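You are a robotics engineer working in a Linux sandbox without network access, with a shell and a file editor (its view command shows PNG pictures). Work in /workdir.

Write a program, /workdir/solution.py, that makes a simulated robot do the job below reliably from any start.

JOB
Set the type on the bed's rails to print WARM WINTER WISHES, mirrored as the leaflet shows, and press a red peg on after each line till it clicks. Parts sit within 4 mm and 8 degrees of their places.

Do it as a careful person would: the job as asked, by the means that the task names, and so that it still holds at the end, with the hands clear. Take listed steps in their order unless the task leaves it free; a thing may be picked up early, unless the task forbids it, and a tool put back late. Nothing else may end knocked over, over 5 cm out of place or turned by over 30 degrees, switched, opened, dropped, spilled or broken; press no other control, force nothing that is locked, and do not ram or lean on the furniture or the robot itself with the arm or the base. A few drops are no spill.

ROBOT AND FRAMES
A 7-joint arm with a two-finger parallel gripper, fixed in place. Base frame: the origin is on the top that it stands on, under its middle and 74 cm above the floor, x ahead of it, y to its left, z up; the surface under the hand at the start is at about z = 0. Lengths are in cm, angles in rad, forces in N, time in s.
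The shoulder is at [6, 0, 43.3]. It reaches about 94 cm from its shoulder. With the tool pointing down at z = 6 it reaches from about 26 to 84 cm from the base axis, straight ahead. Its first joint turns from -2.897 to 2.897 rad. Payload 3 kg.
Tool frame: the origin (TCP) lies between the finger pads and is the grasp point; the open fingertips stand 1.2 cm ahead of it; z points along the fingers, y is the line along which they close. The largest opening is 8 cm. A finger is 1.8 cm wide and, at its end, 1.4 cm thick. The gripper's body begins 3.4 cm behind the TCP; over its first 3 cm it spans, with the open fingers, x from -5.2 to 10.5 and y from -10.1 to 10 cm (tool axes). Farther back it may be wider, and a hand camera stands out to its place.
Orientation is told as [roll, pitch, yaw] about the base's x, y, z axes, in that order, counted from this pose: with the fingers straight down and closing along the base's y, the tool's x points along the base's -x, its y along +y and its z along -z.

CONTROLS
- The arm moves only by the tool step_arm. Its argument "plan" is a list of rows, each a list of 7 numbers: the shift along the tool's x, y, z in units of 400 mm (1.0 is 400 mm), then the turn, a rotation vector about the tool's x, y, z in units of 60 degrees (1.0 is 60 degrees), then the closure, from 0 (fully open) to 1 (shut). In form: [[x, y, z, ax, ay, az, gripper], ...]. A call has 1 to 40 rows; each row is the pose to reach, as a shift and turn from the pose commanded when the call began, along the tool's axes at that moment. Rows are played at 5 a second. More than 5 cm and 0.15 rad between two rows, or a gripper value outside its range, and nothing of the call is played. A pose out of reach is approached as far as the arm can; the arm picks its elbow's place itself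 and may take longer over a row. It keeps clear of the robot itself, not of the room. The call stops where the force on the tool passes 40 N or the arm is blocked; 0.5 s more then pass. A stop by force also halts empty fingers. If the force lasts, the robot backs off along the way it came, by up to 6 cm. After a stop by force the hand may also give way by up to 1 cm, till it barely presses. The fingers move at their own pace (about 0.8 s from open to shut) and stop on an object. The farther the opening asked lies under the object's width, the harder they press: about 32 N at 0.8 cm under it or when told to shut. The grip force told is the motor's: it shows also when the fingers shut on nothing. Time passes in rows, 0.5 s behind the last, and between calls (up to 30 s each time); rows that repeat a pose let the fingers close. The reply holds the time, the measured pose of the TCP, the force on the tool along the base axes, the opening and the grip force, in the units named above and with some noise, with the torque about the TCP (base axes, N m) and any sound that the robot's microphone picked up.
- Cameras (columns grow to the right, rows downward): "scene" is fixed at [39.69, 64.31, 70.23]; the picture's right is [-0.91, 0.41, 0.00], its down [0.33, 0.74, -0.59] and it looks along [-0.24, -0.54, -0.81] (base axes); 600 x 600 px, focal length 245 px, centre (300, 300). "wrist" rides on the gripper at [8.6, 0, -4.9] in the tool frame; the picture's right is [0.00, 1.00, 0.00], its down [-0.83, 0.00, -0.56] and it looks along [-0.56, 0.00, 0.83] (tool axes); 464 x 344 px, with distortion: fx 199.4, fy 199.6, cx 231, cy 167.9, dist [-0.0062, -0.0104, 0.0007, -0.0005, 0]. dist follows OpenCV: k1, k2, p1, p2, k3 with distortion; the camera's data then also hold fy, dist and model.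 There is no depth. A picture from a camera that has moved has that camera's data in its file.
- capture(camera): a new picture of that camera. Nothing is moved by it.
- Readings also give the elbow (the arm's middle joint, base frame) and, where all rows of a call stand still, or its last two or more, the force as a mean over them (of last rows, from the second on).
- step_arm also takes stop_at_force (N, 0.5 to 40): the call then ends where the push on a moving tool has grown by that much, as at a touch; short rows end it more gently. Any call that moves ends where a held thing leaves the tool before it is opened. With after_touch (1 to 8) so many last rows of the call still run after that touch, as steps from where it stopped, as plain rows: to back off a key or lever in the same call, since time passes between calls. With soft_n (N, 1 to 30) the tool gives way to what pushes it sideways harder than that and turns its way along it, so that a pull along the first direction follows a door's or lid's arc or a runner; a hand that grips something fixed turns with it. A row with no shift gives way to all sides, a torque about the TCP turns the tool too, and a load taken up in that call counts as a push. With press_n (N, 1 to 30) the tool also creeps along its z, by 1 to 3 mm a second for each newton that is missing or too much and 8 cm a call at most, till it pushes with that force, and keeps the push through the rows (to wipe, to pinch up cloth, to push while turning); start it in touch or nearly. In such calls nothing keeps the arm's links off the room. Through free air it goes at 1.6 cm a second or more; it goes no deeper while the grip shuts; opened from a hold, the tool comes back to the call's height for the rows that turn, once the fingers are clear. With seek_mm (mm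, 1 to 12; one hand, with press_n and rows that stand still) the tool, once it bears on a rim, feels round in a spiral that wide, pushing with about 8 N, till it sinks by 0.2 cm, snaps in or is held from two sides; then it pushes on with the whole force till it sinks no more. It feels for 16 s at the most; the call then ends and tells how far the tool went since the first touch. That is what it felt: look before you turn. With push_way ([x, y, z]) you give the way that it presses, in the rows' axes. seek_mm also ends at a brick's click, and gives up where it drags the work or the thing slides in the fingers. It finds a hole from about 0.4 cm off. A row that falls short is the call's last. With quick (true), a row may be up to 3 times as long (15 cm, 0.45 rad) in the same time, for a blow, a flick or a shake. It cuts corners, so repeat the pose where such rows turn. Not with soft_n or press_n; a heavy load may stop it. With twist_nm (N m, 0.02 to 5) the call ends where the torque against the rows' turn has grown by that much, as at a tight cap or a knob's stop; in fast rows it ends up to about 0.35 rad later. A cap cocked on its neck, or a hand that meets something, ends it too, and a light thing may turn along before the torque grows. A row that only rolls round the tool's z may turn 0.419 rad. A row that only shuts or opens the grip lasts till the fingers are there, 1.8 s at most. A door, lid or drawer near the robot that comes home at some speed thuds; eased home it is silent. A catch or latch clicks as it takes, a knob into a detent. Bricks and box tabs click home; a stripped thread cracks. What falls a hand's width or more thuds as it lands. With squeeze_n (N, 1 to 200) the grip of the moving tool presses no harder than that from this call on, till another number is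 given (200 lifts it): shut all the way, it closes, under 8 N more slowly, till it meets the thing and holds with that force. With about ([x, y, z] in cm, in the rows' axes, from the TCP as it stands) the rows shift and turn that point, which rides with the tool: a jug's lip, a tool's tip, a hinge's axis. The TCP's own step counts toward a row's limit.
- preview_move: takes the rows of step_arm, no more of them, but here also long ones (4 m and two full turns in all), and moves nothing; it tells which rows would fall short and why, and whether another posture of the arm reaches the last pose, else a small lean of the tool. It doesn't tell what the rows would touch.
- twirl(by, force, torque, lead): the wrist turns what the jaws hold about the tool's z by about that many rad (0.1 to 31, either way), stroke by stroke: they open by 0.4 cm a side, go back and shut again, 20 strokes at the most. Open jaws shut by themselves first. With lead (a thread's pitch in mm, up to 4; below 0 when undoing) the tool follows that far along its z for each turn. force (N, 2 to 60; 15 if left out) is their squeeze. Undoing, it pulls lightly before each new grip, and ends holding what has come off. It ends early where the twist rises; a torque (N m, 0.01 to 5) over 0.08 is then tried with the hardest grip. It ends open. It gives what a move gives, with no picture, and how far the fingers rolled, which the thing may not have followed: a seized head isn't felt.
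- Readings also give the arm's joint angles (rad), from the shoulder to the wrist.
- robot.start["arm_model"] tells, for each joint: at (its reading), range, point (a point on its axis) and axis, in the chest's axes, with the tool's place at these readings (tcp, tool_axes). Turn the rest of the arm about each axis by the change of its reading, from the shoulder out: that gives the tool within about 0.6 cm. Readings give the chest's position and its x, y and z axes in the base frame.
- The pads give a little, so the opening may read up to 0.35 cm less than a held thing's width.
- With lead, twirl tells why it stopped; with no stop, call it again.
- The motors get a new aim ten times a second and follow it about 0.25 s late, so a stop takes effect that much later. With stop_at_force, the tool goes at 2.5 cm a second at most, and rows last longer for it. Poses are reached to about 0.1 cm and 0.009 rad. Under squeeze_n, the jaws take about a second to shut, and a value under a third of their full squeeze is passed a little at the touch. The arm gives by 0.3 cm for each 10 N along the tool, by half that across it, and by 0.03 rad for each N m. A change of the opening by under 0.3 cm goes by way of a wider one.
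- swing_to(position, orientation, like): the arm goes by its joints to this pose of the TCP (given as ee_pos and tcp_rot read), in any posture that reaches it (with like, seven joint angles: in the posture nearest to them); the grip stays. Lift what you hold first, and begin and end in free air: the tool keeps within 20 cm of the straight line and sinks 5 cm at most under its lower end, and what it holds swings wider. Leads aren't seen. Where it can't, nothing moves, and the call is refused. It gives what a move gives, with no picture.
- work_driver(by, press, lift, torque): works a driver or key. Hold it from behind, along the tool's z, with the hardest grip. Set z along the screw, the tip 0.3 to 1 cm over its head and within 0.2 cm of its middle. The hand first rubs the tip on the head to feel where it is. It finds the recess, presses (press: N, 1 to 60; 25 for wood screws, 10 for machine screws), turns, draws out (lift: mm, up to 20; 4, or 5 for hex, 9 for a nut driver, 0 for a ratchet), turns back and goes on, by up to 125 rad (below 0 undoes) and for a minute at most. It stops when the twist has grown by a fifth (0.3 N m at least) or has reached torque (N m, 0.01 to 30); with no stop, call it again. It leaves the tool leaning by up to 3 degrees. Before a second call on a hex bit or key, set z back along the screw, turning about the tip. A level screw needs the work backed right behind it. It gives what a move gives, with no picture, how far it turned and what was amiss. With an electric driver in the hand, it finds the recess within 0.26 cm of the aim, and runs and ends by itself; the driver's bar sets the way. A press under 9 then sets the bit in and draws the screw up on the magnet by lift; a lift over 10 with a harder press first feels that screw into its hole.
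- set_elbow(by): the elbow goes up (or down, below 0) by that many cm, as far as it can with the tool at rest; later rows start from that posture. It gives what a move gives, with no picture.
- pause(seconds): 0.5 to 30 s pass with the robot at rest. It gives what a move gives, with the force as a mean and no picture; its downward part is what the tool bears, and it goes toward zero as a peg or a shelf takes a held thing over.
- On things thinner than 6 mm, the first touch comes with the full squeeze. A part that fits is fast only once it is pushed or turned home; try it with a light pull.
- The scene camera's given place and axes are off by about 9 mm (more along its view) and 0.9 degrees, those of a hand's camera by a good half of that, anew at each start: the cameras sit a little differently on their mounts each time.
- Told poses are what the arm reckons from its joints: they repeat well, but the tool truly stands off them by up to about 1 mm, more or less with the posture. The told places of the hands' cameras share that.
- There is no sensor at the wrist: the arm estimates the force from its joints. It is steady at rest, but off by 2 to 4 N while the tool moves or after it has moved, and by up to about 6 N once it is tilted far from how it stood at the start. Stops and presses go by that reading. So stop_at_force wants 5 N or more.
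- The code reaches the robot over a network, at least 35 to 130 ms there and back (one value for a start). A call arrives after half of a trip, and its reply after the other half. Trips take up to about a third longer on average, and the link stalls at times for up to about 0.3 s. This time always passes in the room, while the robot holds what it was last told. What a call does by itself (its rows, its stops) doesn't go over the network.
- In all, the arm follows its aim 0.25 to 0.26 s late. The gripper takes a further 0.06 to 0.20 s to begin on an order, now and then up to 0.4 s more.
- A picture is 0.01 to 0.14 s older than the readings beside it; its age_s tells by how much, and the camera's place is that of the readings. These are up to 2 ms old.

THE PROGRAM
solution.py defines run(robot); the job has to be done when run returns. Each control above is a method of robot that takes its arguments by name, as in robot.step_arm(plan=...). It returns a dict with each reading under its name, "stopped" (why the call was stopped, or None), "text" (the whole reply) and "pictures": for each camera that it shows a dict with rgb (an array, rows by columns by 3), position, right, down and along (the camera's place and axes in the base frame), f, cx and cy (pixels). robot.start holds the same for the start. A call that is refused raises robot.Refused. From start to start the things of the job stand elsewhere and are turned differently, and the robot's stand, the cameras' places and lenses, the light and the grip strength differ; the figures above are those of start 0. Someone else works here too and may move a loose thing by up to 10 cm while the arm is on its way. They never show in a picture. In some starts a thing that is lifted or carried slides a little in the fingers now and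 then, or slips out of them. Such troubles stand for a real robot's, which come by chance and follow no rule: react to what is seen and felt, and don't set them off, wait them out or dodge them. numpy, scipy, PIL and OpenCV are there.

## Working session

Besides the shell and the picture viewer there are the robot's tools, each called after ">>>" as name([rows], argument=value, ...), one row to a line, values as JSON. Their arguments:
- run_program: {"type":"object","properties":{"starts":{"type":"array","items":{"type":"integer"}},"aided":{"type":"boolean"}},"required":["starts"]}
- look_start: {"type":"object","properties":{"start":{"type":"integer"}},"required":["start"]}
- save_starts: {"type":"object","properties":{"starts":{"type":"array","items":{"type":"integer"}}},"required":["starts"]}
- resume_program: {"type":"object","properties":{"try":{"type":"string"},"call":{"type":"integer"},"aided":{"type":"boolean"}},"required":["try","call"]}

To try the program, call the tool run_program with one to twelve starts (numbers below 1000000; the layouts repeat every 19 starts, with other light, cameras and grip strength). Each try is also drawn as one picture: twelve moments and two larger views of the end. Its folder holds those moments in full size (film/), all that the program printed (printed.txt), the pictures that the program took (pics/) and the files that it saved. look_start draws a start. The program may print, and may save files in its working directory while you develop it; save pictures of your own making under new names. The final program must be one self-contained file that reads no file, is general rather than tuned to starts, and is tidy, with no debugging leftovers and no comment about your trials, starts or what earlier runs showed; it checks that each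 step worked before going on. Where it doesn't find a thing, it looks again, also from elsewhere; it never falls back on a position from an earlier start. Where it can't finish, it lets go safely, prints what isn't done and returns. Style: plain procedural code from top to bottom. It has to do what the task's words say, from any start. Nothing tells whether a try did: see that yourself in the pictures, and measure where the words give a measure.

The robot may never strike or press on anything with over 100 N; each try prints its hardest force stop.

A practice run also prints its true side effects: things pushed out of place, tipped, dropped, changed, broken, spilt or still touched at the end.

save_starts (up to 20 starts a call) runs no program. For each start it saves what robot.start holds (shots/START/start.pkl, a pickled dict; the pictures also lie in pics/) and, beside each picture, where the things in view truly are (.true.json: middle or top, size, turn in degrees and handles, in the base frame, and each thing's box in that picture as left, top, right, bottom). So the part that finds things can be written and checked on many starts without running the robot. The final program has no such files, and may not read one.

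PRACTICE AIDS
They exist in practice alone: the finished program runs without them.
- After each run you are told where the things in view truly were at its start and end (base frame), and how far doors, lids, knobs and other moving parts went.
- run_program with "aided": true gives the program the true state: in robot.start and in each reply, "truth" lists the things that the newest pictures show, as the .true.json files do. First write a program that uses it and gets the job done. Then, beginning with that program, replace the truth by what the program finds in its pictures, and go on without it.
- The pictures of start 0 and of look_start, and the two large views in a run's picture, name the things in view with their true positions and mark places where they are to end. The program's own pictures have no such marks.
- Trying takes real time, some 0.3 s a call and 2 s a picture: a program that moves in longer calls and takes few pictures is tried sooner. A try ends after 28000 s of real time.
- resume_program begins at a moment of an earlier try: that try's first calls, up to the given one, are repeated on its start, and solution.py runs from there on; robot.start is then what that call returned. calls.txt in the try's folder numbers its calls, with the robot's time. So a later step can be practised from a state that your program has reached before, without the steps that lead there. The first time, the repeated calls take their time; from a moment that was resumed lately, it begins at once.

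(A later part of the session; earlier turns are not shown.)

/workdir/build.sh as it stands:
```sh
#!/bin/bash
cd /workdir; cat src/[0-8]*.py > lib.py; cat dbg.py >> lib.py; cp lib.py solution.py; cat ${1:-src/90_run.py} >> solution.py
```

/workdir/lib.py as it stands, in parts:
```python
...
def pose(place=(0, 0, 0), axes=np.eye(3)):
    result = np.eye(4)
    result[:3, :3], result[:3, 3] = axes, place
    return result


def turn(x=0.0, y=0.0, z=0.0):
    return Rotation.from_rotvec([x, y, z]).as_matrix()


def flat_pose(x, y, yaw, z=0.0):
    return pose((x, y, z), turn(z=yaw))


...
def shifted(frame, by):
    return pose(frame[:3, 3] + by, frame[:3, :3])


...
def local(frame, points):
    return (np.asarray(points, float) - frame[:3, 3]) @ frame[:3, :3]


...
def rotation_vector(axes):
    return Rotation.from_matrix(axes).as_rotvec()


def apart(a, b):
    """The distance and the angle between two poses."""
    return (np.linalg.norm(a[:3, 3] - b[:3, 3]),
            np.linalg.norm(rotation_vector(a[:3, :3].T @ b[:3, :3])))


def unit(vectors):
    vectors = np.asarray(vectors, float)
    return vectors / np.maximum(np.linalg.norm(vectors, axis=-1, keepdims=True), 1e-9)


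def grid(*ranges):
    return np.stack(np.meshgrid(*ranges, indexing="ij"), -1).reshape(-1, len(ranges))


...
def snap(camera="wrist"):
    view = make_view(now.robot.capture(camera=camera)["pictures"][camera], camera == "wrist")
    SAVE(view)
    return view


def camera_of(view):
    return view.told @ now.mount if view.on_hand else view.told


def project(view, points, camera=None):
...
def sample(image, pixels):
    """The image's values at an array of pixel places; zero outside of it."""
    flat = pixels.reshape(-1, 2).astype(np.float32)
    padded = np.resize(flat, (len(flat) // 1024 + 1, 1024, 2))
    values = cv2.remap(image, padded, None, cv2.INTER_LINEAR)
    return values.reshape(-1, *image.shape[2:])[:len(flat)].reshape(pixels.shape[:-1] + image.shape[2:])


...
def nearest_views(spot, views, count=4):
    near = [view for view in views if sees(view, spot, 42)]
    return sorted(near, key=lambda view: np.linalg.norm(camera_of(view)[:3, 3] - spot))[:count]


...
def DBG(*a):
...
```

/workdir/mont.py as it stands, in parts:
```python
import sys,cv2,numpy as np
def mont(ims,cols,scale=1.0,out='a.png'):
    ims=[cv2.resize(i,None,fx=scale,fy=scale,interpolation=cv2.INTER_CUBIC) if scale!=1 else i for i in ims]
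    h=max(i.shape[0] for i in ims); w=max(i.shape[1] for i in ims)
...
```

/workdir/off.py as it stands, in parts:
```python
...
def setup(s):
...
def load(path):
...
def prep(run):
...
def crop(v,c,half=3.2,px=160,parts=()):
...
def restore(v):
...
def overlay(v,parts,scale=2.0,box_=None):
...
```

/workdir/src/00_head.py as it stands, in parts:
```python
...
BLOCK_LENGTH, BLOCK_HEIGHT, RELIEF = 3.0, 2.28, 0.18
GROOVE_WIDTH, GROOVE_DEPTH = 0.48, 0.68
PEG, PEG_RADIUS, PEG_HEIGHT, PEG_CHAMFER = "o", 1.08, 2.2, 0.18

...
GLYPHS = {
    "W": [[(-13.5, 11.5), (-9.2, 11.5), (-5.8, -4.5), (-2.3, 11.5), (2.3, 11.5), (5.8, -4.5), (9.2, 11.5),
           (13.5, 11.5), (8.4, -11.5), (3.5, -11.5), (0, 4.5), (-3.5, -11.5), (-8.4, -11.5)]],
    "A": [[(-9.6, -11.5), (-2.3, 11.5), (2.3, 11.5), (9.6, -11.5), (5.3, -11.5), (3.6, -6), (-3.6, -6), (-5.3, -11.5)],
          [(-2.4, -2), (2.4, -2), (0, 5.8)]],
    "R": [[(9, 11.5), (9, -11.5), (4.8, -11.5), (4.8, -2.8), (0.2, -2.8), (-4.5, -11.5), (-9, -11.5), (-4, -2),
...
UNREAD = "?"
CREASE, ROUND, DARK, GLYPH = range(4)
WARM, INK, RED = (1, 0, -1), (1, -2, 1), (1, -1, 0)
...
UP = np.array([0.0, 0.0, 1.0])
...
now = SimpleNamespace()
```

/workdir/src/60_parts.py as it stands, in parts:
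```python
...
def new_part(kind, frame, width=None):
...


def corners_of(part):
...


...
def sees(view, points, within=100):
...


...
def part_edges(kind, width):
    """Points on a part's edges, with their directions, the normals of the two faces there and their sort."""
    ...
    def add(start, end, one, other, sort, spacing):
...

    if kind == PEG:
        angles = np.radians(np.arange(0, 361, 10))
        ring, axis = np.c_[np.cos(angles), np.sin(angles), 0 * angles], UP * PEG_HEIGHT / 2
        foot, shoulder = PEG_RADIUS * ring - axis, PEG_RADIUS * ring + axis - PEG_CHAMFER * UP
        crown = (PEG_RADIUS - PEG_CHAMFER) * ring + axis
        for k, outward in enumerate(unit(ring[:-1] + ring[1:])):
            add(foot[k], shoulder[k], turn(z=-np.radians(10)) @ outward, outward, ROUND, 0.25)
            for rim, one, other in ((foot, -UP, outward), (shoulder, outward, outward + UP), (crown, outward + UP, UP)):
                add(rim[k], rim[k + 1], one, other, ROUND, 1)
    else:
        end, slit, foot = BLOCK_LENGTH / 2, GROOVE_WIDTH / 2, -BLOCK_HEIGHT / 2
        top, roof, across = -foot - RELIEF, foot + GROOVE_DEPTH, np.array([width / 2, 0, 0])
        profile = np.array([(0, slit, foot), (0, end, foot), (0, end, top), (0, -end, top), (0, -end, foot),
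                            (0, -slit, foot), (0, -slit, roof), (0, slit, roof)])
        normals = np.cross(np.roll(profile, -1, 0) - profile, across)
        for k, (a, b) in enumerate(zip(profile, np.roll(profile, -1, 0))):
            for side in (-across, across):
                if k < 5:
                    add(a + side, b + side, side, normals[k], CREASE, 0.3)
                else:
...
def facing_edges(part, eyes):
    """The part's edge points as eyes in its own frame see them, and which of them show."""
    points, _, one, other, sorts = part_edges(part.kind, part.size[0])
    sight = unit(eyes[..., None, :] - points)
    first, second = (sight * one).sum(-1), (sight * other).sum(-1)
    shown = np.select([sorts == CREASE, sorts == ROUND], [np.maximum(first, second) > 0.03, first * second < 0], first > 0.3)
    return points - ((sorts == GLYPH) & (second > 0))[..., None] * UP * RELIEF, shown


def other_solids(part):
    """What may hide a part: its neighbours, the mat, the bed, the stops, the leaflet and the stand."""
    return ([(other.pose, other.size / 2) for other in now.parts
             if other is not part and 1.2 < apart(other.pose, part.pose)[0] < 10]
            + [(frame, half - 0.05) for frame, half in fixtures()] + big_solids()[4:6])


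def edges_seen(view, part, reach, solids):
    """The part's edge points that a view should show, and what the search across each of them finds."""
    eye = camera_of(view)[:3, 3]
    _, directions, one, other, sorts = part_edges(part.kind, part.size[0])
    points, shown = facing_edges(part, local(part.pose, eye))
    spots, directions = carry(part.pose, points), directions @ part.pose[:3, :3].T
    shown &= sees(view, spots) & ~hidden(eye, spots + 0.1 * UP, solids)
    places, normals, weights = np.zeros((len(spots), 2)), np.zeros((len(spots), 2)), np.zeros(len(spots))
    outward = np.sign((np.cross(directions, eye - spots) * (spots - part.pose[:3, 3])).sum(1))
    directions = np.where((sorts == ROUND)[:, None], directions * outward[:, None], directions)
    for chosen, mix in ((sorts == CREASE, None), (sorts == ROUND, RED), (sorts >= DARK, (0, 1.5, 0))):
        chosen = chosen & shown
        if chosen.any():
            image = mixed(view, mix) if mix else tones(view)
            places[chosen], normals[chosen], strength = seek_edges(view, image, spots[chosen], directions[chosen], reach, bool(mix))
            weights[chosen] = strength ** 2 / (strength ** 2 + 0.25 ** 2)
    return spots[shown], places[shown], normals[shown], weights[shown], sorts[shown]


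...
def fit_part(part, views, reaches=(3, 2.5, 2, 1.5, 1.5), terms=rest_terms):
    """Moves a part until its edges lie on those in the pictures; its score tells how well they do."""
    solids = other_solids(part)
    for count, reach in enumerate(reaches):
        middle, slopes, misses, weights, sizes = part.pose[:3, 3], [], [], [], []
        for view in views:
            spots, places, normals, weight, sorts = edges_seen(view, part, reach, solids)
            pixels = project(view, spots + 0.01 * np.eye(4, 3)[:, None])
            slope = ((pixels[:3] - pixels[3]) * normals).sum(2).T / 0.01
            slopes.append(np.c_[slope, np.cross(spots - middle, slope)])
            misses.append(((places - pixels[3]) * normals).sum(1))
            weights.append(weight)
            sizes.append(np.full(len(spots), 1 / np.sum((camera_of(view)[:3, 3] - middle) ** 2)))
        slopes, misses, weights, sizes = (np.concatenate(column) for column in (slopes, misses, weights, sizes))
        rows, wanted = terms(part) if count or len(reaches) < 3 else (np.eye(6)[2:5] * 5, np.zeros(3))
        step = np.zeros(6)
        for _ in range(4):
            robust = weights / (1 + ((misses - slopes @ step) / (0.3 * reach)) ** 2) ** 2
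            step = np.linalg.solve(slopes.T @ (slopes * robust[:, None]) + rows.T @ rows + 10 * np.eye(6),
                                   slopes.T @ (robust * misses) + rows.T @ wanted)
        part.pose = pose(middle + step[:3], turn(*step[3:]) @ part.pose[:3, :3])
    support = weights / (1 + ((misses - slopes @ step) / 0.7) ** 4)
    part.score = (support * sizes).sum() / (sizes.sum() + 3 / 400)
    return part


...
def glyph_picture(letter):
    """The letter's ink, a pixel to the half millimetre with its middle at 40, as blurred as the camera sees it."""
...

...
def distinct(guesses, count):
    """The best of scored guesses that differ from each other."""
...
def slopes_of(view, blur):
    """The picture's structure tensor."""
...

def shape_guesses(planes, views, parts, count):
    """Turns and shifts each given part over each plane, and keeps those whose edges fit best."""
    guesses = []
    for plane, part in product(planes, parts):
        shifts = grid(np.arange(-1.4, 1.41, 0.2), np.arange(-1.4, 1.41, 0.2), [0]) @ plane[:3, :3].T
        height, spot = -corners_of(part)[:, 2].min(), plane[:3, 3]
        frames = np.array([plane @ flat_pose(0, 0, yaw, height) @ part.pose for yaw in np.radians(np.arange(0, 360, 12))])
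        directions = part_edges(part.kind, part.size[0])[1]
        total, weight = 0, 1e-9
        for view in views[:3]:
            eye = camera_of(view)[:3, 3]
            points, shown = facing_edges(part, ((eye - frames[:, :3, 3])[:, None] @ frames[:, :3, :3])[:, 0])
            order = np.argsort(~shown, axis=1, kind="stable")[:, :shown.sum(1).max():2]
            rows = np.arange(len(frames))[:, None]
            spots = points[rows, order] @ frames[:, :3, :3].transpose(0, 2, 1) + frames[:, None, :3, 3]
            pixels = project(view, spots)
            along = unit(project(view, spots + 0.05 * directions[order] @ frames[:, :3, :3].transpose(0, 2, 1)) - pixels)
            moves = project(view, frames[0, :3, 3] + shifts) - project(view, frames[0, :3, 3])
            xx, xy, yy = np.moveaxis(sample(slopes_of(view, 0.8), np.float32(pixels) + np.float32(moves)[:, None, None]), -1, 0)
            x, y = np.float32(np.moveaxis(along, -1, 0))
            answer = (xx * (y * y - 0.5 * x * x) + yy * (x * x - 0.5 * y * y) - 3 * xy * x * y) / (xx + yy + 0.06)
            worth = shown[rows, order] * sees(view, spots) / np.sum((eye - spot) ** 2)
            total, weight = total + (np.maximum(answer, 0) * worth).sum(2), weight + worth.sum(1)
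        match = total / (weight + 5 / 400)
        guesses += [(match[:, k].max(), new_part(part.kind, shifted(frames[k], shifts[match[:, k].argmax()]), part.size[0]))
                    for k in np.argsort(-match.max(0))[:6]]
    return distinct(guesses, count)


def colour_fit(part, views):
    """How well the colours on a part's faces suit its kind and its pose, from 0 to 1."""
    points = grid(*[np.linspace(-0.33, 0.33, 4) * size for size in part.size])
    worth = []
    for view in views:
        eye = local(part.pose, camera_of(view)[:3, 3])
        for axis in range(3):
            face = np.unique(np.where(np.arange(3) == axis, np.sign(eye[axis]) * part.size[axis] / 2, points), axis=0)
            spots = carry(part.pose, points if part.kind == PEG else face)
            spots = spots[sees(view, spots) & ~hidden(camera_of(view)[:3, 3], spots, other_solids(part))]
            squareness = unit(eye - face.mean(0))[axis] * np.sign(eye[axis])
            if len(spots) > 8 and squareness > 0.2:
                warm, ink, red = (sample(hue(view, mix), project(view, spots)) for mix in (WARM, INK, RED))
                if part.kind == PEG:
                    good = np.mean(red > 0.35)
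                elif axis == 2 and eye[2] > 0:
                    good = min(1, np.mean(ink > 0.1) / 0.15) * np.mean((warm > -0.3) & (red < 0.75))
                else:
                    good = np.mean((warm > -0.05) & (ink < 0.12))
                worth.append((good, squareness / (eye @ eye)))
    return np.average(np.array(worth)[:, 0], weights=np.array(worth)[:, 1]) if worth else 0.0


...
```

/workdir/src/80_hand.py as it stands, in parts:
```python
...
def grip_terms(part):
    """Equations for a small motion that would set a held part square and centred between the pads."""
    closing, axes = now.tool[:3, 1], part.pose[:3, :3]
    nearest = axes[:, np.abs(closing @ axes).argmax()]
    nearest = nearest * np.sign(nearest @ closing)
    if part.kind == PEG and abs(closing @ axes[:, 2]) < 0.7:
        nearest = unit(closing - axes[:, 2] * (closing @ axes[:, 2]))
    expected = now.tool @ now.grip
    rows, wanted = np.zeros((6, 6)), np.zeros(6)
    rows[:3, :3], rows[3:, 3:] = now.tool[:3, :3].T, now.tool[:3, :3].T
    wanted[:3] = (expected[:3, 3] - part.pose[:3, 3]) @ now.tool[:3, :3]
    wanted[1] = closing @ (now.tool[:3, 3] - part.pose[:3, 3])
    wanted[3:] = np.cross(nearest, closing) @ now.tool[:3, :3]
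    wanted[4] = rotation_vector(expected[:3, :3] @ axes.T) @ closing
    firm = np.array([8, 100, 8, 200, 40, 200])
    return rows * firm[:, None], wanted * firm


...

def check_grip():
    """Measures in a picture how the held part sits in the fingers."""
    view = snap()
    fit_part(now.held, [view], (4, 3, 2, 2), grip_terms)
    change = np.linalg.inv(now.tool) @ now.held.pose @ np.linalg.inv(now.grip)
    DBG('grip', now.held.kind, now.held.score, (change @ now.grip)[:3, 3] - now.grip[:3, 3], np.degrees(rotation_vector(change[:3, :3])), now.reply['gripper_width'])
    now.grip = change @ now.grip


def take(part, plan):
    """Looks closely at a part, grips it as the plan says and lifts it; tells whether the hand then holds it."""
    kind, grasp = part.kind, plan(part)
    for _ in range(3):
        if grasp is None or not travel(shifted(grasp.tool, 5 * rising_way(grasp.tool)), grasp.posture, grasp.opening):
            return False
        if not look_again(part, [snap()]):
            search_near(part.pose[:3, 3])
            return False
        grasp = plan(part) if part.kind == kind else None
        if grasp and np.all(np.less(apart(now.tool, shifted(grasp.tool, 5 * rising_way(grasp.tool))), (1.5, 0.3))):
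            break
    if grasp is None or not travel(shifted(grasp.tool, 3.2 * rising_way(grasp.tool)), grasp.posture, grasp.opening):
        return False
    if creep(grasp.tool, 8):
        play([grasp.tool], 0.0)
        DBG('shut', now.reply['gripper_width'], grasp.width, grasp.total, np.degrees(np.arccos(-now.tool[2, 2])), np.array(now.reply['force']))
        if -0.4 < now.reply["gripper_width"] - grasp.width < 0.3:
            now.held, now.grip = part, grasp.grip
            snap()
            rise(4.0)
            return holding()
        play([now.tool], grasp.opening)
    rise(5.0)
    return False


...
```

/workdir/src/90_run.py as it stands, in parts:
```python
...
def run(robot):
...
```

View /workdir/a.png

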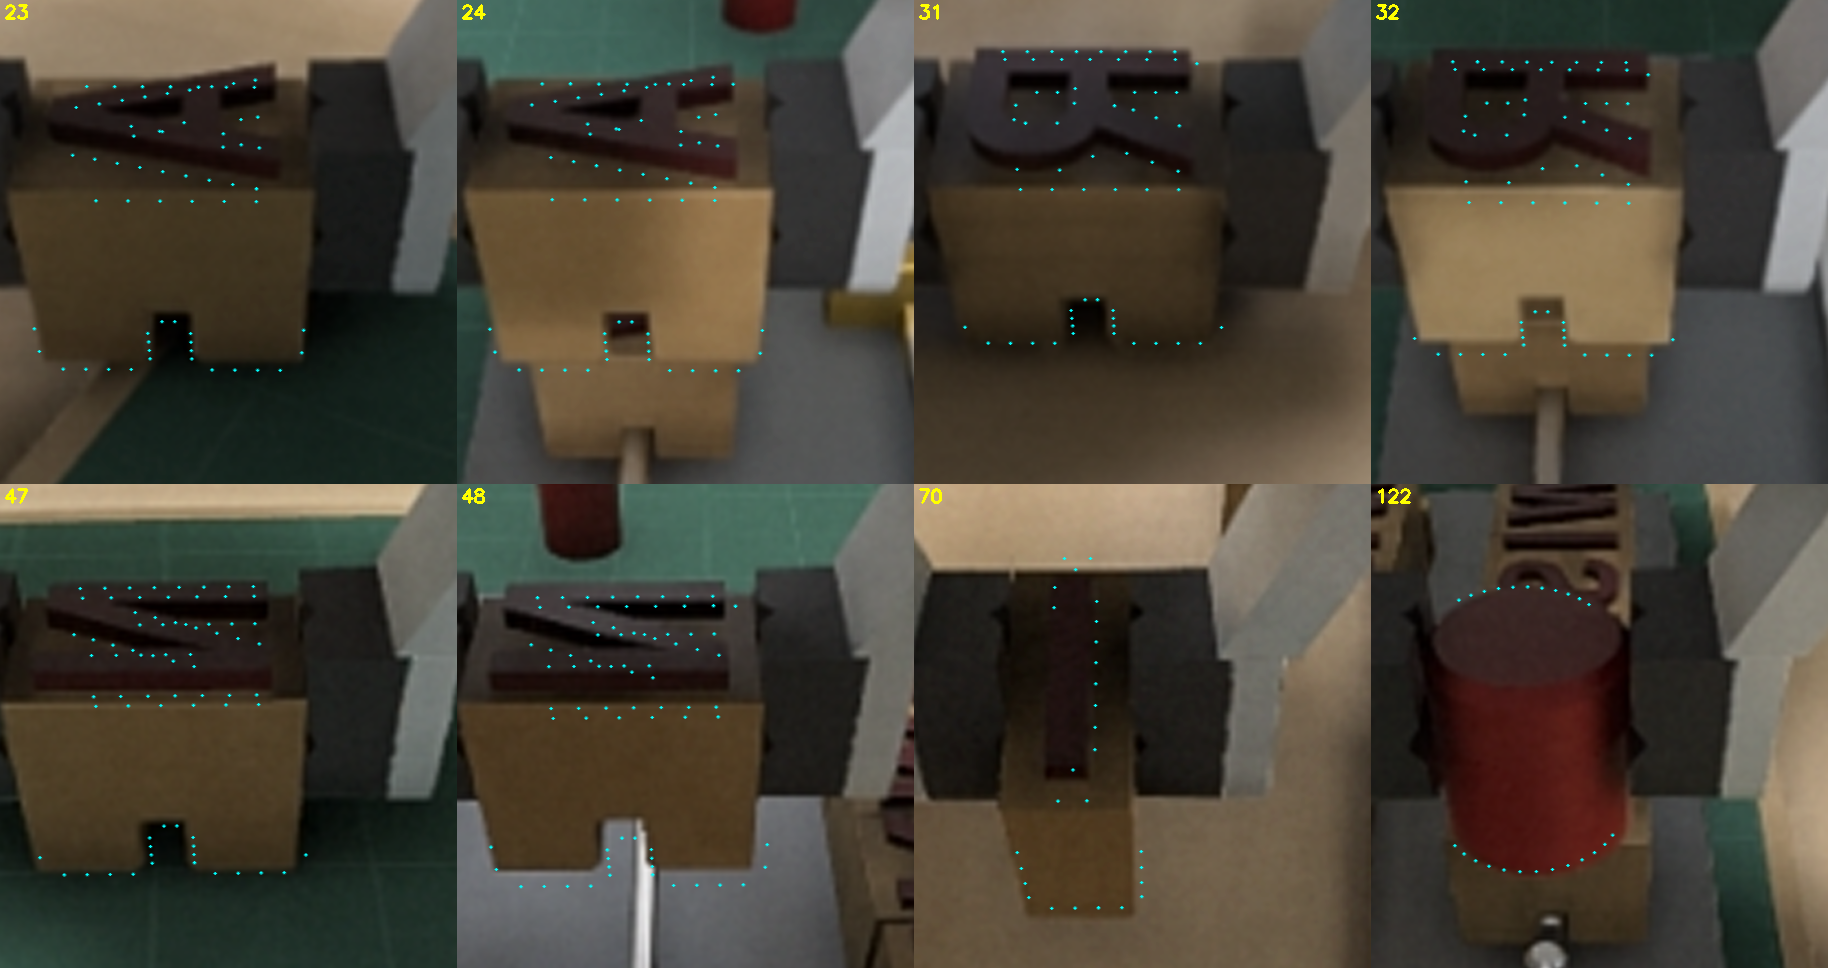

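```bash
cd /workdir && export OMP_NUM_THREADS=1 OPENBLAS_NUM_THREADS=1; python - <<'E'
p='src/60_parts.py'; s=open(p).read()
old=s[s.index("    shown = np.select([sorts == CREASE"):s.index("def other_solids")]
new='''    shown = np.select([sorts == CREASE, sorts == ROUND, sorts == CROWN],
                      [np.maximum(first, second) > 0.03, first * second < 0, np.minimum(first, second) > 0.2], first > 0.3)
    near_side = ((sorts == GLYPH) & (second > 0))[..., None]
    if part.kind in GLYPHS:
        beside = points + 0.1 * other + np.where(near_side, RELIEF, -RELIEF) * sight / np.maximum(first, 0.3)[..., None]
        shown &= (sorts != GLYPH) | (sample(glyph_picture(part.kind), beside[..., :2] * 20 + 40) < 0.4) & (
            np.abs(beside[..., :2]) < part.size[:2] / 2 + 0.03).all(-1)
    return points - near_side * UP * RELIEF, shown


'''
s=s.replace(old,new)
s=s.replace("                add(rim[k], rim[k + 1], one, other, ROUND, 1)\n","                add(rim[k], rim[k + 1], one, other, ROUND, 1)\n            add(crown[k], crown[k + 1], UP, outward + UP, CROWN, 1)\n")
s=s.replace("((sorts == CREASE, None), (sorts == ROUND, RED)","((sorts <= CROWN, None), (sorts == ROUND, RED)")
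old=s[s.index("def shape_guesses"):s.index("def colour_fit")]
new='''def edge_answers(view, part, frames, shifts):
    """For a part at each pose moved by each shift: how much edge the view shows along its edges, and how much it should."""
    eye, turned = camera_of(view)[:3, 3], frames[:, :3, :3].transpose(0, 2, 1)
    points, shown = facing_edges(part, ((eye - frames[:, :3, 3])[:, None] @ frames[:, :3, :3])[:, 0])
    order = np.argsort(~shown, axis=1, kind="stable")[:, :shown.sum(1).max():2]
    rows = np.arange(len(frames))[:, None]
    spots = points[rows, order] @ turned + frames[:, None, :3, 3]
    along = unit(project(view, spots + 0.05 * part_edges(part.kind, part.size[0])[1][order] @ turned) - project(view, spots))
    middle, seen = frames[0, :3, 3], camera_of(view)
    growth = np.float32(local(seen, middle)[2] / local(seen, middle + shifts)[:, 2])[:, None, None, None]
    pixels = np.float32(project(view, spots) - project(view, middle)) * growth + np.float32(project(view, middle + shifts))[:, None, None]
    xx, xy, yy = np.moveaxis(sample(slopes_of(view, 0.8), pixels), -1, 0)
    x, y = np.float32(np.moveaxis(along, -1, 0))
    answer = (xx * (y * y - 0.5 * x * x) + yy * (x * x - 0.5 * y * y) - 3 * xy * x * y) / (xx + yy + 0.06)
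    worth = shown[rows, order] * sees(view, spots) * 400 / np.sum((eye - middle) ** 2)
    return (np.maximum(answer, 0) * worth).sum(2), worth.sum(1)


def best_poses(part, frames, shifts, views, count):
    """Scored guesses: the poses and shifts at which a part's edges fit the views best."""
    answers = [edge_answers(view, part, frames, shifts) for view in views[:3]]
    match = sum(total for total, _ in answers) / (sum(weight for _, weight in answers) + 5)
    return [(match[:, k].max(), new_part(part.kind, shifted(frames[k], shifts[match[:, k].argmax()]), part.size[0]))
            for k in np.argsort(-match.max(0))[:count]]


def shape_guesses(planes, views, parts, count):
    """Turns and shifts each given part over each plane, and keeps those whose edges fit best."""
    guesses = []
    for plane, part in product(planes, parts):
        shifts = grid(np.arange(-1.4, 1.41, 0.2), np.arange(-1.4, 1.41, 0.2), [0]) @ plane[:3, :3].T
        height = -corners_of(part)[:, 2].min()
        frames = np.array([plane @ flat_pose(0, 0, yaw, height) @ part.pose for yaw in np.radians(np.arange(0, 360, 12))])
        guesses += best_poses(part, frames, shifts, views, 6)
    return distinct(guesses, count)


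'''
s=s.replace(old,new)
open(p,'w').write(s)
p='src/00_head.py'; s=open(p).read()
s=s.replace("CREASE, ROUND, DARK, GLYPH = range(4)","CREASE, CROWN, ROUND, DARK, GLYPH = range(5)")
open(p,'w').write(s)
p='src/80_hand.py'; s=open(p).read()
old=s[s.index("def check_grip"):s.index("def take(")]
new='''def measure_grip(view):
    """The held part as a wrist picture shows it, where it may have slid and turned between the pads."""
    view.opening = 9.0
    part, middle = now.held, now.held.pose[:3, 3]
    frames = np.array([pose(middle, turn(*now.tool[:3, 1] * angle) @ part.pose[:3, :3]) for angle in np.arange(-0.8, 0.81, 0.05)])
    shifts = grid(np.arange(-1.2, 1.21, 0.1), [0], np.arange(-0.6, 1.21, 0.06)) @ now.tool[:3, :3].T
    shifts = shifts + now.tool[:3, 1] * 0
    guesses = [new_part(part.kind, part.pose, part.size[0])]
    guesses += [guess for _, guess in best_poses(part, frames, shifts, [view], 6)]
    guesses += [guess for _, guess in best_poses(part, frames[15:18], shifts, [view], 1)]
    for guess in guesses:
        fit_part(guess, [view], (3, 2, 1.5, 1.5), grip_terms)
        distance, angle = apart(guess.pose, part.pose)
        guess.worth = guess.score - min(0.08, 0.1 * distance + 0.3 * angle)
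    return max(guesses, key=lambda guess: guess.worth)


def check_grip():
    seen = measure_grip(snap())
    change = np.linalg.inv(now.tool) @ seen.pose @ np.linalg.inv(now.grip)
    DBG('grip', now.held.kind, seen.score, (change @ now.grip)[:3, 3] - now.grip[:3, 3], np.degrees(rotation_vector(change[:3, :3])), now.reply['gripper_width'])
    now.held.pose, now.grip = seen.pose, np.linalg.inv(now.tool) @ seen.pose


'''
s=s.replace(old,new)
s=s.replace("firm = np.array([8, 100, 8, 200, 40, 200])","firm = np.array([2, 20, 2, 100, 6, 100])")
open(p,'w').write(s)
E
./build.sh; cat > t14.py <<'E'
from off import *
import multiprocessing as mp, time
cv2.setNumThreads(1)
def one(run):
  V=load(run); setup(0); out=[]; ims=[]; rng=np.random.default_rng(0)
  for v in V[18:]:
    restore(v)
    if not now.held or local(now.bed,v.tool[:3,3])[2]<4.2: continue
    T=[t for t in v.truth or [] if np.linalg.norm(np.array(t['centre'])-v.tool[:3,3])<2.5 and ('block' in t['name'] or 'peg' in t['name'])]
    t=min(T,key=lambda t:np.linalg.norm(np.array(t['centre'])-v.tool[:3,3]),default=None)
    g0=now.grip.copy(); t0=time.time(); a=measure_grip(v); dt=time.time()-t0; ga=np.linalg.inv(now.tool)@a.pose
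    now.grip=pose(g0[:3,3]+[rng.uniform(-.6,.6),0,rng.uniform(-.6,.2)],turn(y=rng.uniform(-.4,.4))@g0[:3,:3]); now.held.pose=now.tool@now.grip
    b=measure_grip(v); gb=np.linalg.inv(now.tool)@b.pose
    e=local(v.tool,t['centre'])-ga[:3,3] if t else np.full(3,np.nan)
    rot=lambda x,y:np.degrees(rotation_vector(x[:3,:3]@y[:3,:3].T)[1])
    row=[*e,rot(ga,g0),*(gb[:3,3]-ga[:3,3])[[0,2]],rot(gb,ga),a.score,ga[0,3]-g0[0,3],dt]; out.append(row)
    if abs(row[3])>3 or np.abs(e).max()>0.25 or max(map(abs,row[4:6]))>0.12 or abs(row[6])>2.5 or a.score<0.55:
        print(run[5:],v.number,a.kind,np.round(row,2).tolist(),round(b.score,2)); ims+=[overlay(v,[p],2.2,(180,195,284,305)) for p in (a,b)]
  print(run,len(out),np.nanmean(out,0).round(2),np.nanstd(out,0).round(2)); return ims
with mp.Pool(2) as P: res=P.map(one,sorted(glob.glob('runs/%s*'%sys.argv[1])))
mont([i for r in res for i in r][:32],8,1,'a.png')
E
python t14.py 014
```

```text
014_start1 50 I [-0.06, 0.05, -0.03, 1.22, -0.1, 0.12, 21.34, 0.7, -0.02, 0.1] 0.73
014_start1 82 ? [-0.18, 0.04, 0.06, -0.0, 0.07, 0.07, 5.11, 0.79, 0.19, 0.08] 0.67
014_start1 95 I [-0.12, -0.08, 0.02, 0.11, 0.4, -0.45, -3.71, 0.68, -0.02, 0.08] 0.53
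014_start1 103 S [nan, nan, nan, -0.53, 0.05, 0.04, 8.01, 0.77, -0.19, 0.11] 0.84
014_start1 116 E [-0.03, 0.05, -0.05, 1.7, -0.19, 0.31, 20.72, 0.67, -0.11, 0.11] 0.53
runs/014_start1 30 [-0.09  0.02 -0.04  0.21  0.01  0.    1.78  0.72 -0.05  0.11] [0.06 0.05 0.05 1.1  0.09 0.1  5.47 0.08 0.11 0.02]
014_start8 38 M [-0.11, -0.09, -0.04, 0.78, 0.05, -0.17, -4.96, 0.9, 0.05, 0.09] 0.59
014_start8 80 ? [-0.07, -0.03, -0.0, -4.37, -0.06, -0.03, 4.38, 0.7, -0.01, 0.09] 0.73
014_start8 87 ? [-0.14, 0.02, -0.13, 7.44, -0.04, -0.09, -10.69, 0.84, 0.14, 0.08] 0.67
014_start8 88 ? [0.1, 0.05, 0.06, 0.02, 0.08, 0.03, -3.99, 0.7, 0.03, 0.07] 0.75
014_start8 100 I [-0.19, 0.0, -0.05, -0.25, -0.26, 0.12, -0.88, 0.65, 0.07, 0.1] 0.64
014_start8 112 E [-0.12, 0.07, -0.15, 1.94, -0.14, 0.24, 18.25, 0.66, 0.02, 0.12] 0.47
014_start8 120 o [nan, nan, nan, 0.34, 0.13, -0.07, 10.56, 0.69, -0.37, 0.11] 0.76
014_start8 171 o [nan, nan, nan, -2.2, -0.34, 0.38, 11.25, 0.67, -0.07, 0.11] 0.81
014_start8 177 o [nan, nan, nan, 3.93, 0.21, -0.09, 6.0, 0.46, 0.05, 0.11] 0.83
014_start8 178 o [nan, nan, nan, 3.35, -0.22, 0.26, 5.96, 0.72, 0.35, 0.11] 0.53
014_start8 182 o [nan, nan, nan, -1.03, -0.03, 0.02, 0.64, 0.46, 0.06, 0.12] 0.43
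runs/014_start8 32 [-0.02  0.   -0.07  0.65 -0.02  0.02  1.14  0.69 -0.    0.11] [0.08 0.05 0.05 1.86 0.1  0.1  4.93 0.08 0.11 0.01]
014_start0 65 R [0.0, 0.03, -0.05, 0.11, -1.18, -0.19, 40.24, 0.57, -0.0, 0.09] 0.59
014_start0 66 R [-0.0, 0.06, 0.01, 0.23, -0.06, 0.06, 0.48, 0.53, 0.03, 0.09] 0.48
014_start0 97 S [-0.22, -0.05, -0.1, 3.08, -0.06, -0.06, -9.75, 0.69, -0.06, 0.1] 0.66
014_start0 106 o [nan, nan, nan, -0.04, -0.19, 0.22, 13.49, 0.84, -0.27, 0.11] 0.65
014_start0 113 o [nan, nan, nan, -1.66, -0.06, 0.05, 0.76, 0.52, -0.03, 0.12] 0.53
014_start0 117 o [nan, nan, nan, -2.02, -0.03, 0.02, 0.5, 0.54, -0.01, 0.12] 0.54
runs/014_start0 26 [-0.04  0.   -0.04  0.36 -0.06  0.    1.84  0.64 -0.03  0.11] [0.06 0.08 0.04 1.2  0.23 0.06 8.36 0.07 0.08 0.01]
014_start4 48 N [0.11, -0.07, -0.16, 1.24, 0.01, -0.03, 3.79, 0.61, -0.32, 0.1] 0.6
014_start4 58 E [-0.36, 0.07, 0.13, -2.57, -0.47, 0.41, 4.39, 0.45, 0.26, 0.1] 0.44
014_start4 83 H [0.07, 0.05, -0.09, 0.97, -0.2, 0.34, 11.54, 0.73, -0.13, 0.09] 0.53
014_start4 84 H [-0.04, 0.09, -0.07, -0.42, -0.29, 0.18, -2.11, 0.84, -0.04, 0.09] 0.55
014_start4 106 o [nan, nan, nan, -1.26, 0.08, -0.08, 5.95, 0.56, -0.01, 0.12] 0.49
014_start4 122 o [nan, nan, nan, -0.87, 0.01, -0.0, 0.36, 0.49, 0.03, 0.12] 0.48
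runs/014_start4 28 [ 0.01  0.01 -0.06  0.25 -0.03  0.03  0.89  0.67 -0.02  0.1 ] [0.11 0.08 0.06 1.06 0.11 0.1  2.59 0.08 0.11 0.01]
```

View /workdir/a.png

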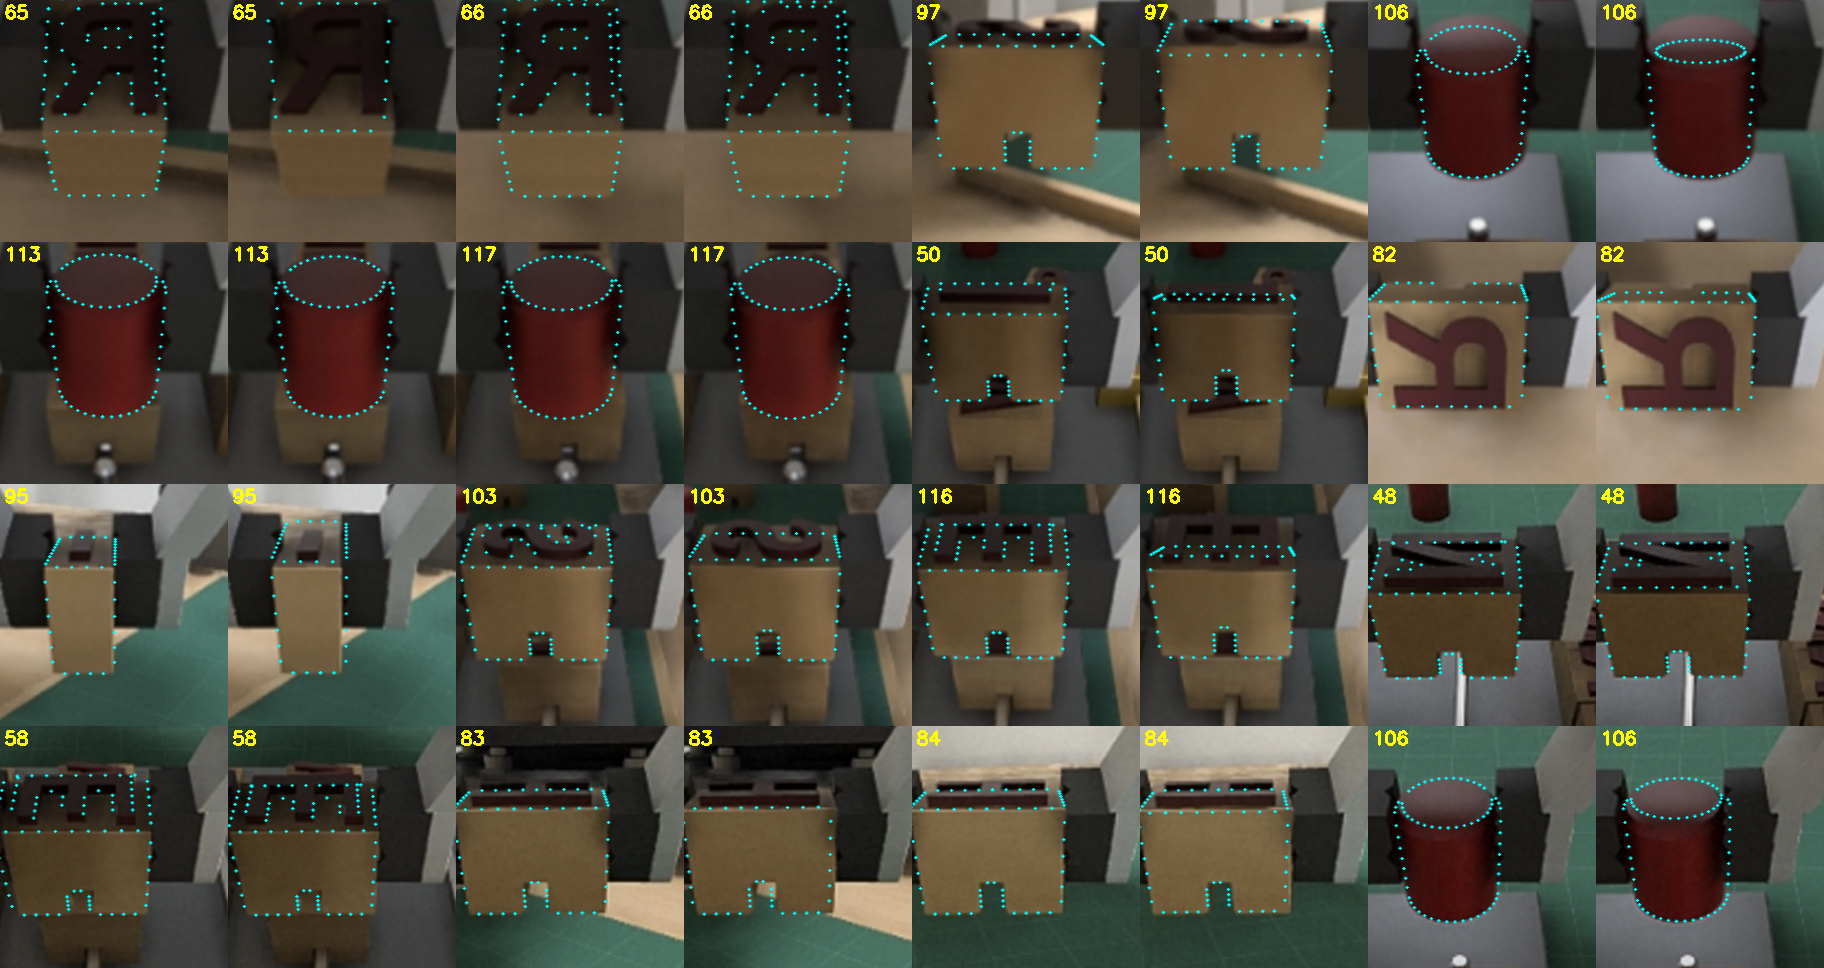

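```bash
cd /workdir && export OMP_NUM_THREADS=1 OPENBLAS_NUM_THREADS=1; cat > t15.py <<'E'
from off import *
ims=[]; setup(0)
for r,ks in (('014_start0',(106,112)),('014_start1',(124,131)),('014_start4',(106,117)),('014_start8',(171,175,176,177,178,179))):
    N={v.number:v for v in load('runs/'+r)}
    for k in ks:
        v=N[k]; restore(v); P=[p for p in now.parts if p.kind=='o']; p=min(P,key=lambda p:np.linalg.norm(p.pose[:3,3]-v.tool[:3,3]))
        im=crop(v,p.pose[:3,3],half=2.0,px=300); im=(255*(im/255.)**0.7).astype(np.uint8); cv2.putText(im,str(k),(4,18),0,0.6,(0,255,255),2); ims.append(im)
mont(ims,6,1,'a.png')
E
python t15.py
```

```text
(no output)
```

View /workdir/a.png

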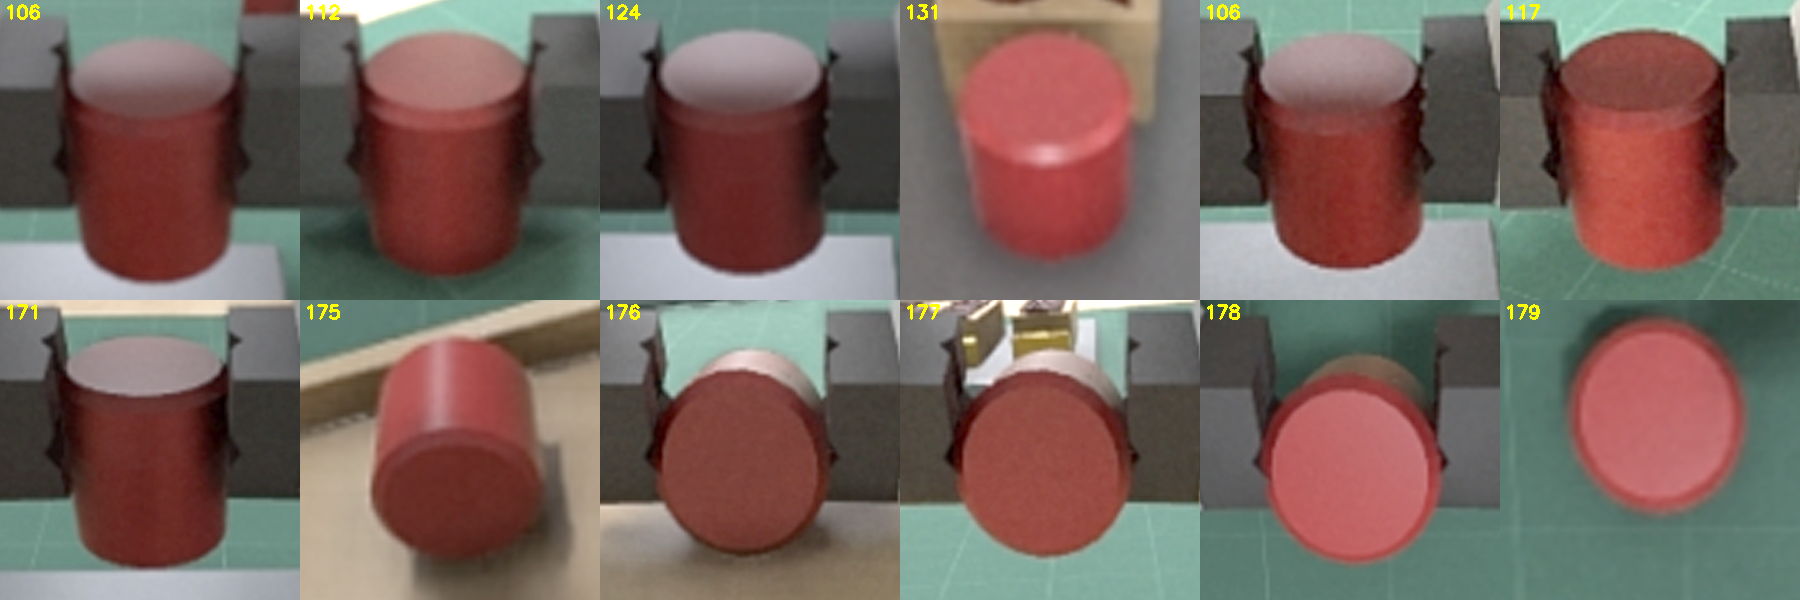

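```bash
cd /workdir && export OMP_NUM_THREADS=1 OPENBLAS_NUM_THREADS=1; python - <<'E'
p='src/60_parts.py'; s=open(p).read()
old=s[s.index("            for rim, one, other in ((foot"):s.index("    else:\n        end, slit")]
new='''            add(foot[k], foot[k + 1], -UP, outward, ROUND, 1)
            add(shoulder[k], shoulder[k + 1], outward, outward + UP, ROUND, 1)
            add(crown[k], crown[k + 1], UP, outward + UP, CROWN, 1)
'''
s=s.replace(old,new)
s=s.replace("[np.maximum(first, second) > 0.03, first * second < 0, np.minimum(first, second) > 0.2]","[np.maximum(first, second) > 0.1, first * second < 0, (first > 0.1) | (first * second < 0)]")
s=s.replace("    part.score = (support * sizes).sum() / (sizes.sum() + 3 / 400)\n","    part.score, part.evidence = (support * sizes).sum() / (sizes.sum() + 3 / 400), (support - 0.3).sum()\n")
old=s[s.index("def best_poses"):s.index("def shape_guesses")]
s=s.replace(old,'')
s=s.replace("        guesses += best_poses(part, frames, shifts, views, 6)\n",'''        answers = [edge_answers(view, part, frames, shifts) for view in views[:3]]
        match = sum(total for total, _ in answers) / (sum(weight for _, weight in answers) + 5)
        guesses += [(match[:, k].max(), new_part(part.kind, shifted(frames[k], shifts[match[:, k].argmax()]), part.size[0]))
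                    for k in np.argsort(-match.max(0))[:6]]
''')
open(p,'w').write(s)
p='src/00_head.py'; s=open(p).read()
s=s.replace("1.08, 2.2, 0.18","1.08, 2.2, 0.15")
open(p,'w').write(s)
p='src/80_hand.py'; s=open(p).read()
old=s[s.index("    frames = np.array([pose(middle, turn(*now.tool"):s.index("def check_grip")]
new='''    frames = np.array([pose(middle, turn(*now.tool[:3, 1] * angle) @ part.pose[:3, :3]) for angle in np.arange(-0.8, 0.81, 0.05)])
    shifts = grid(np.arange(-1.2, 1.21, 0.08), [0], np.arange(-0.6, 1.21, 0.05)) @ now.tool[:3, :3].T
    total, weight = edge_answers(view, part, frames, shifts)
    match = total - 0.25 * weight
    guesses = [new_part(part.kind, shifted(frames[k], shifts[match[:, k].argmax()]), part.size[0]) for k in np.argsort(-match.max(0))[:10]]
    guesses.append(new_part(part.kind, part.pose, part.size[0]))
    for guess in guesses:
        fit_part(guess, [view], (3, 2, 1.5, 1.5), grip_terms)
        distance, angle = apart(guess.pose, part.pose)
        guess.worth = guess.evidence - min(8, 10 * distance + 40 * angle)
    return max(guesses, key=lambda guess: guess.worth)


'''
s=s.replace(old,new)
open(p,'w').write(s)
E
./build.sh; python t14.py 014
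```

```text
014_start0 66 R [0.0, 0.06, 0.01, 0.16, -0.04, 0.02, -0.35, 0.54, 0.02, 0.12] 0.53
014_start0 97 S [-0.24, -0.04, -0.05, 1.1, -0.08, -0.01, -7.72, 0.64, -0.03, 0.13] 0.67
runs/014_start0 26 [-0.04  0.   -0.03  0.3  -0.   -0.   -0.26  0.64 -0.02  0.14] [0.07 0.08 0.04 0.99 0.03 0.02 1.57 0.05 0.07 0.02]
014_start4 48 N [0.09, -0.07, -0.11, 0.17, -0.01, 0.01, 4.87, 0.59, -0.3, 0.19] 0.6
014_start4 58 E [-0.02, 0.1, -0.15, 0.31, 0.02, -0.01, 0.04, 0.52, -0.07, 0.15] 0.54
runs/014_start4 28 [ 0.02  0.01 -0.07  0.4   0.    0.    0.26  0.68 -0.03  0.14] [0.08 0.08 0.04 0.74 0.02 0.02 0.93 0.07 0.09 0.02]
runs/014_start1 30 [-0.09  0.02 -0.04  0.3  -0.   -0.    0.01  0.73 -0.06  0.14] [0.06 0.05 0.05 0.88 0.02 0.02 0.42 0.08 0.11 0.03]
014_start8 38 M [-0.12, -0.09, -0.04, 0.72, -0.12, -0.08, -7.63, 0.89, 0.05, 0.13] 0.7
014_start8 88 ? [0.09, 0.05, 0.06, 0.02, 0.07, 0.03, -3.95, 0.71, 0.03, 0.09] 0.77
014_start8 100 I [-0.19, 0.01, -0.05, -0.27, -0.28, 0.13, -1.0, 0.66, 0.07, 0.16] 0.63
014_start8 177 o [nan, nan, nan, 0.93, 0.03, -0.03, -0.03, 0.54, 0.03, 0.12] 0.55
runs/014_start8 32 [-0.01  0.   -0.06  0.35 -0.01  0.   -0.31  0.7  -0.    0.13] [0.07 0.05 0.05 0.81 0.06 0.03 1.54 0.07 0.08 0.02]
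```

View /workdir/a.png

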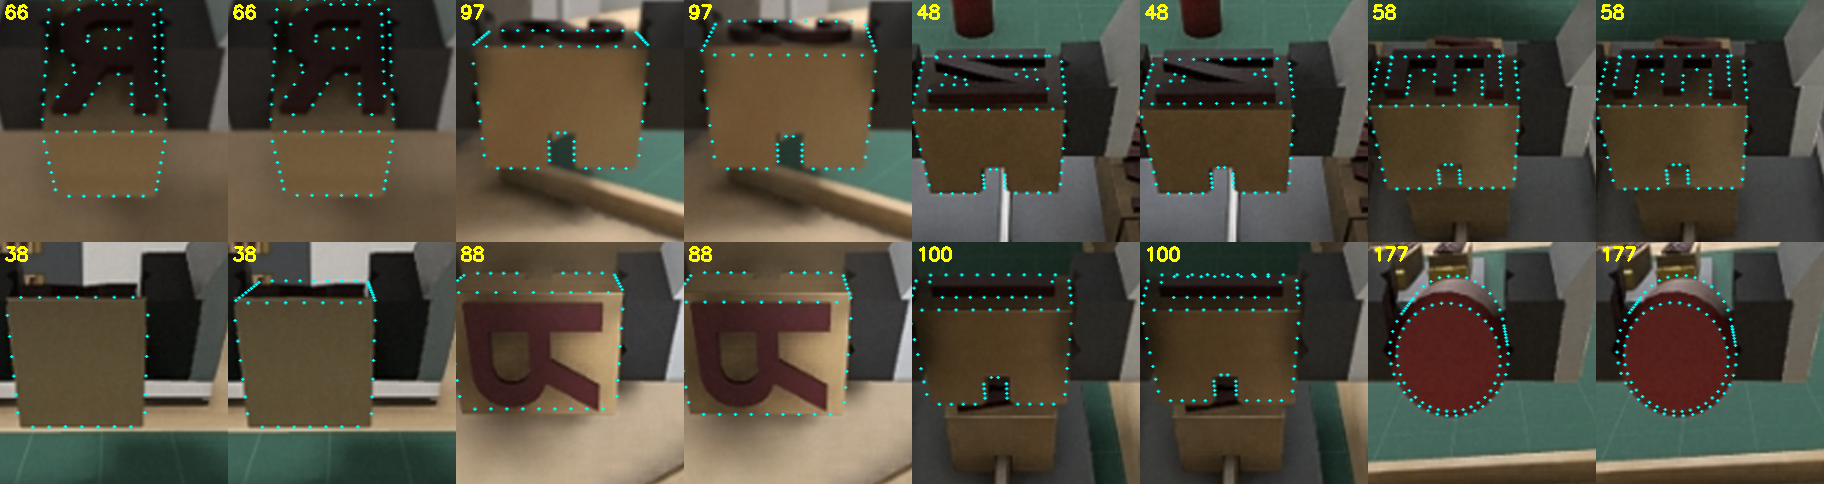

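```bash
cd /workdir && export OMP_NUM_THREADS=1 OPENBLAS_NUM_THREADS=1; cat > t15.py <<'E'
from off import *
ims=[]
for run in ('runs/005_start8','runs/006_start17'):
    s,W=prep(run); P=pickle.load(open(run+'/parts.pkl','rb'))
    for p in P:
        if p.kind=='o' and abs(p.pose[2,2])<.5:
            for v in nearest_views(p.pose[:3,3],W,6):
                ims.append(crop(v,p.pose[:3,3],half=2.2,px=200))
N={v.number:v for v in load('runs/014_start8')}
for k in (125,126,128,129,131,132):
    v=N[k]; restore(N[124]); p=[p for p in now.parts if p.kind=='o' and abs(p.pose[2,2])<.5]
    if sees(v,p[0].pose[:3,3]): ims.append(crop(v,p[0].pose[:3,3],half=2.2,px=200))
for k in (124,127):
    v=N[k]; restore(N[124]); p=[p for p in now.parts if p.kind=='o' and abs(p.pose[2,2])<.5]
    if sees(v,p[0].pose[:3,3]): ims.append(crop(v,p[0].pose[:3,3],half=2.2,px=200))
mont(ims,9,1,'a.png')
E
python t15.py
```

```text
(no output)
```

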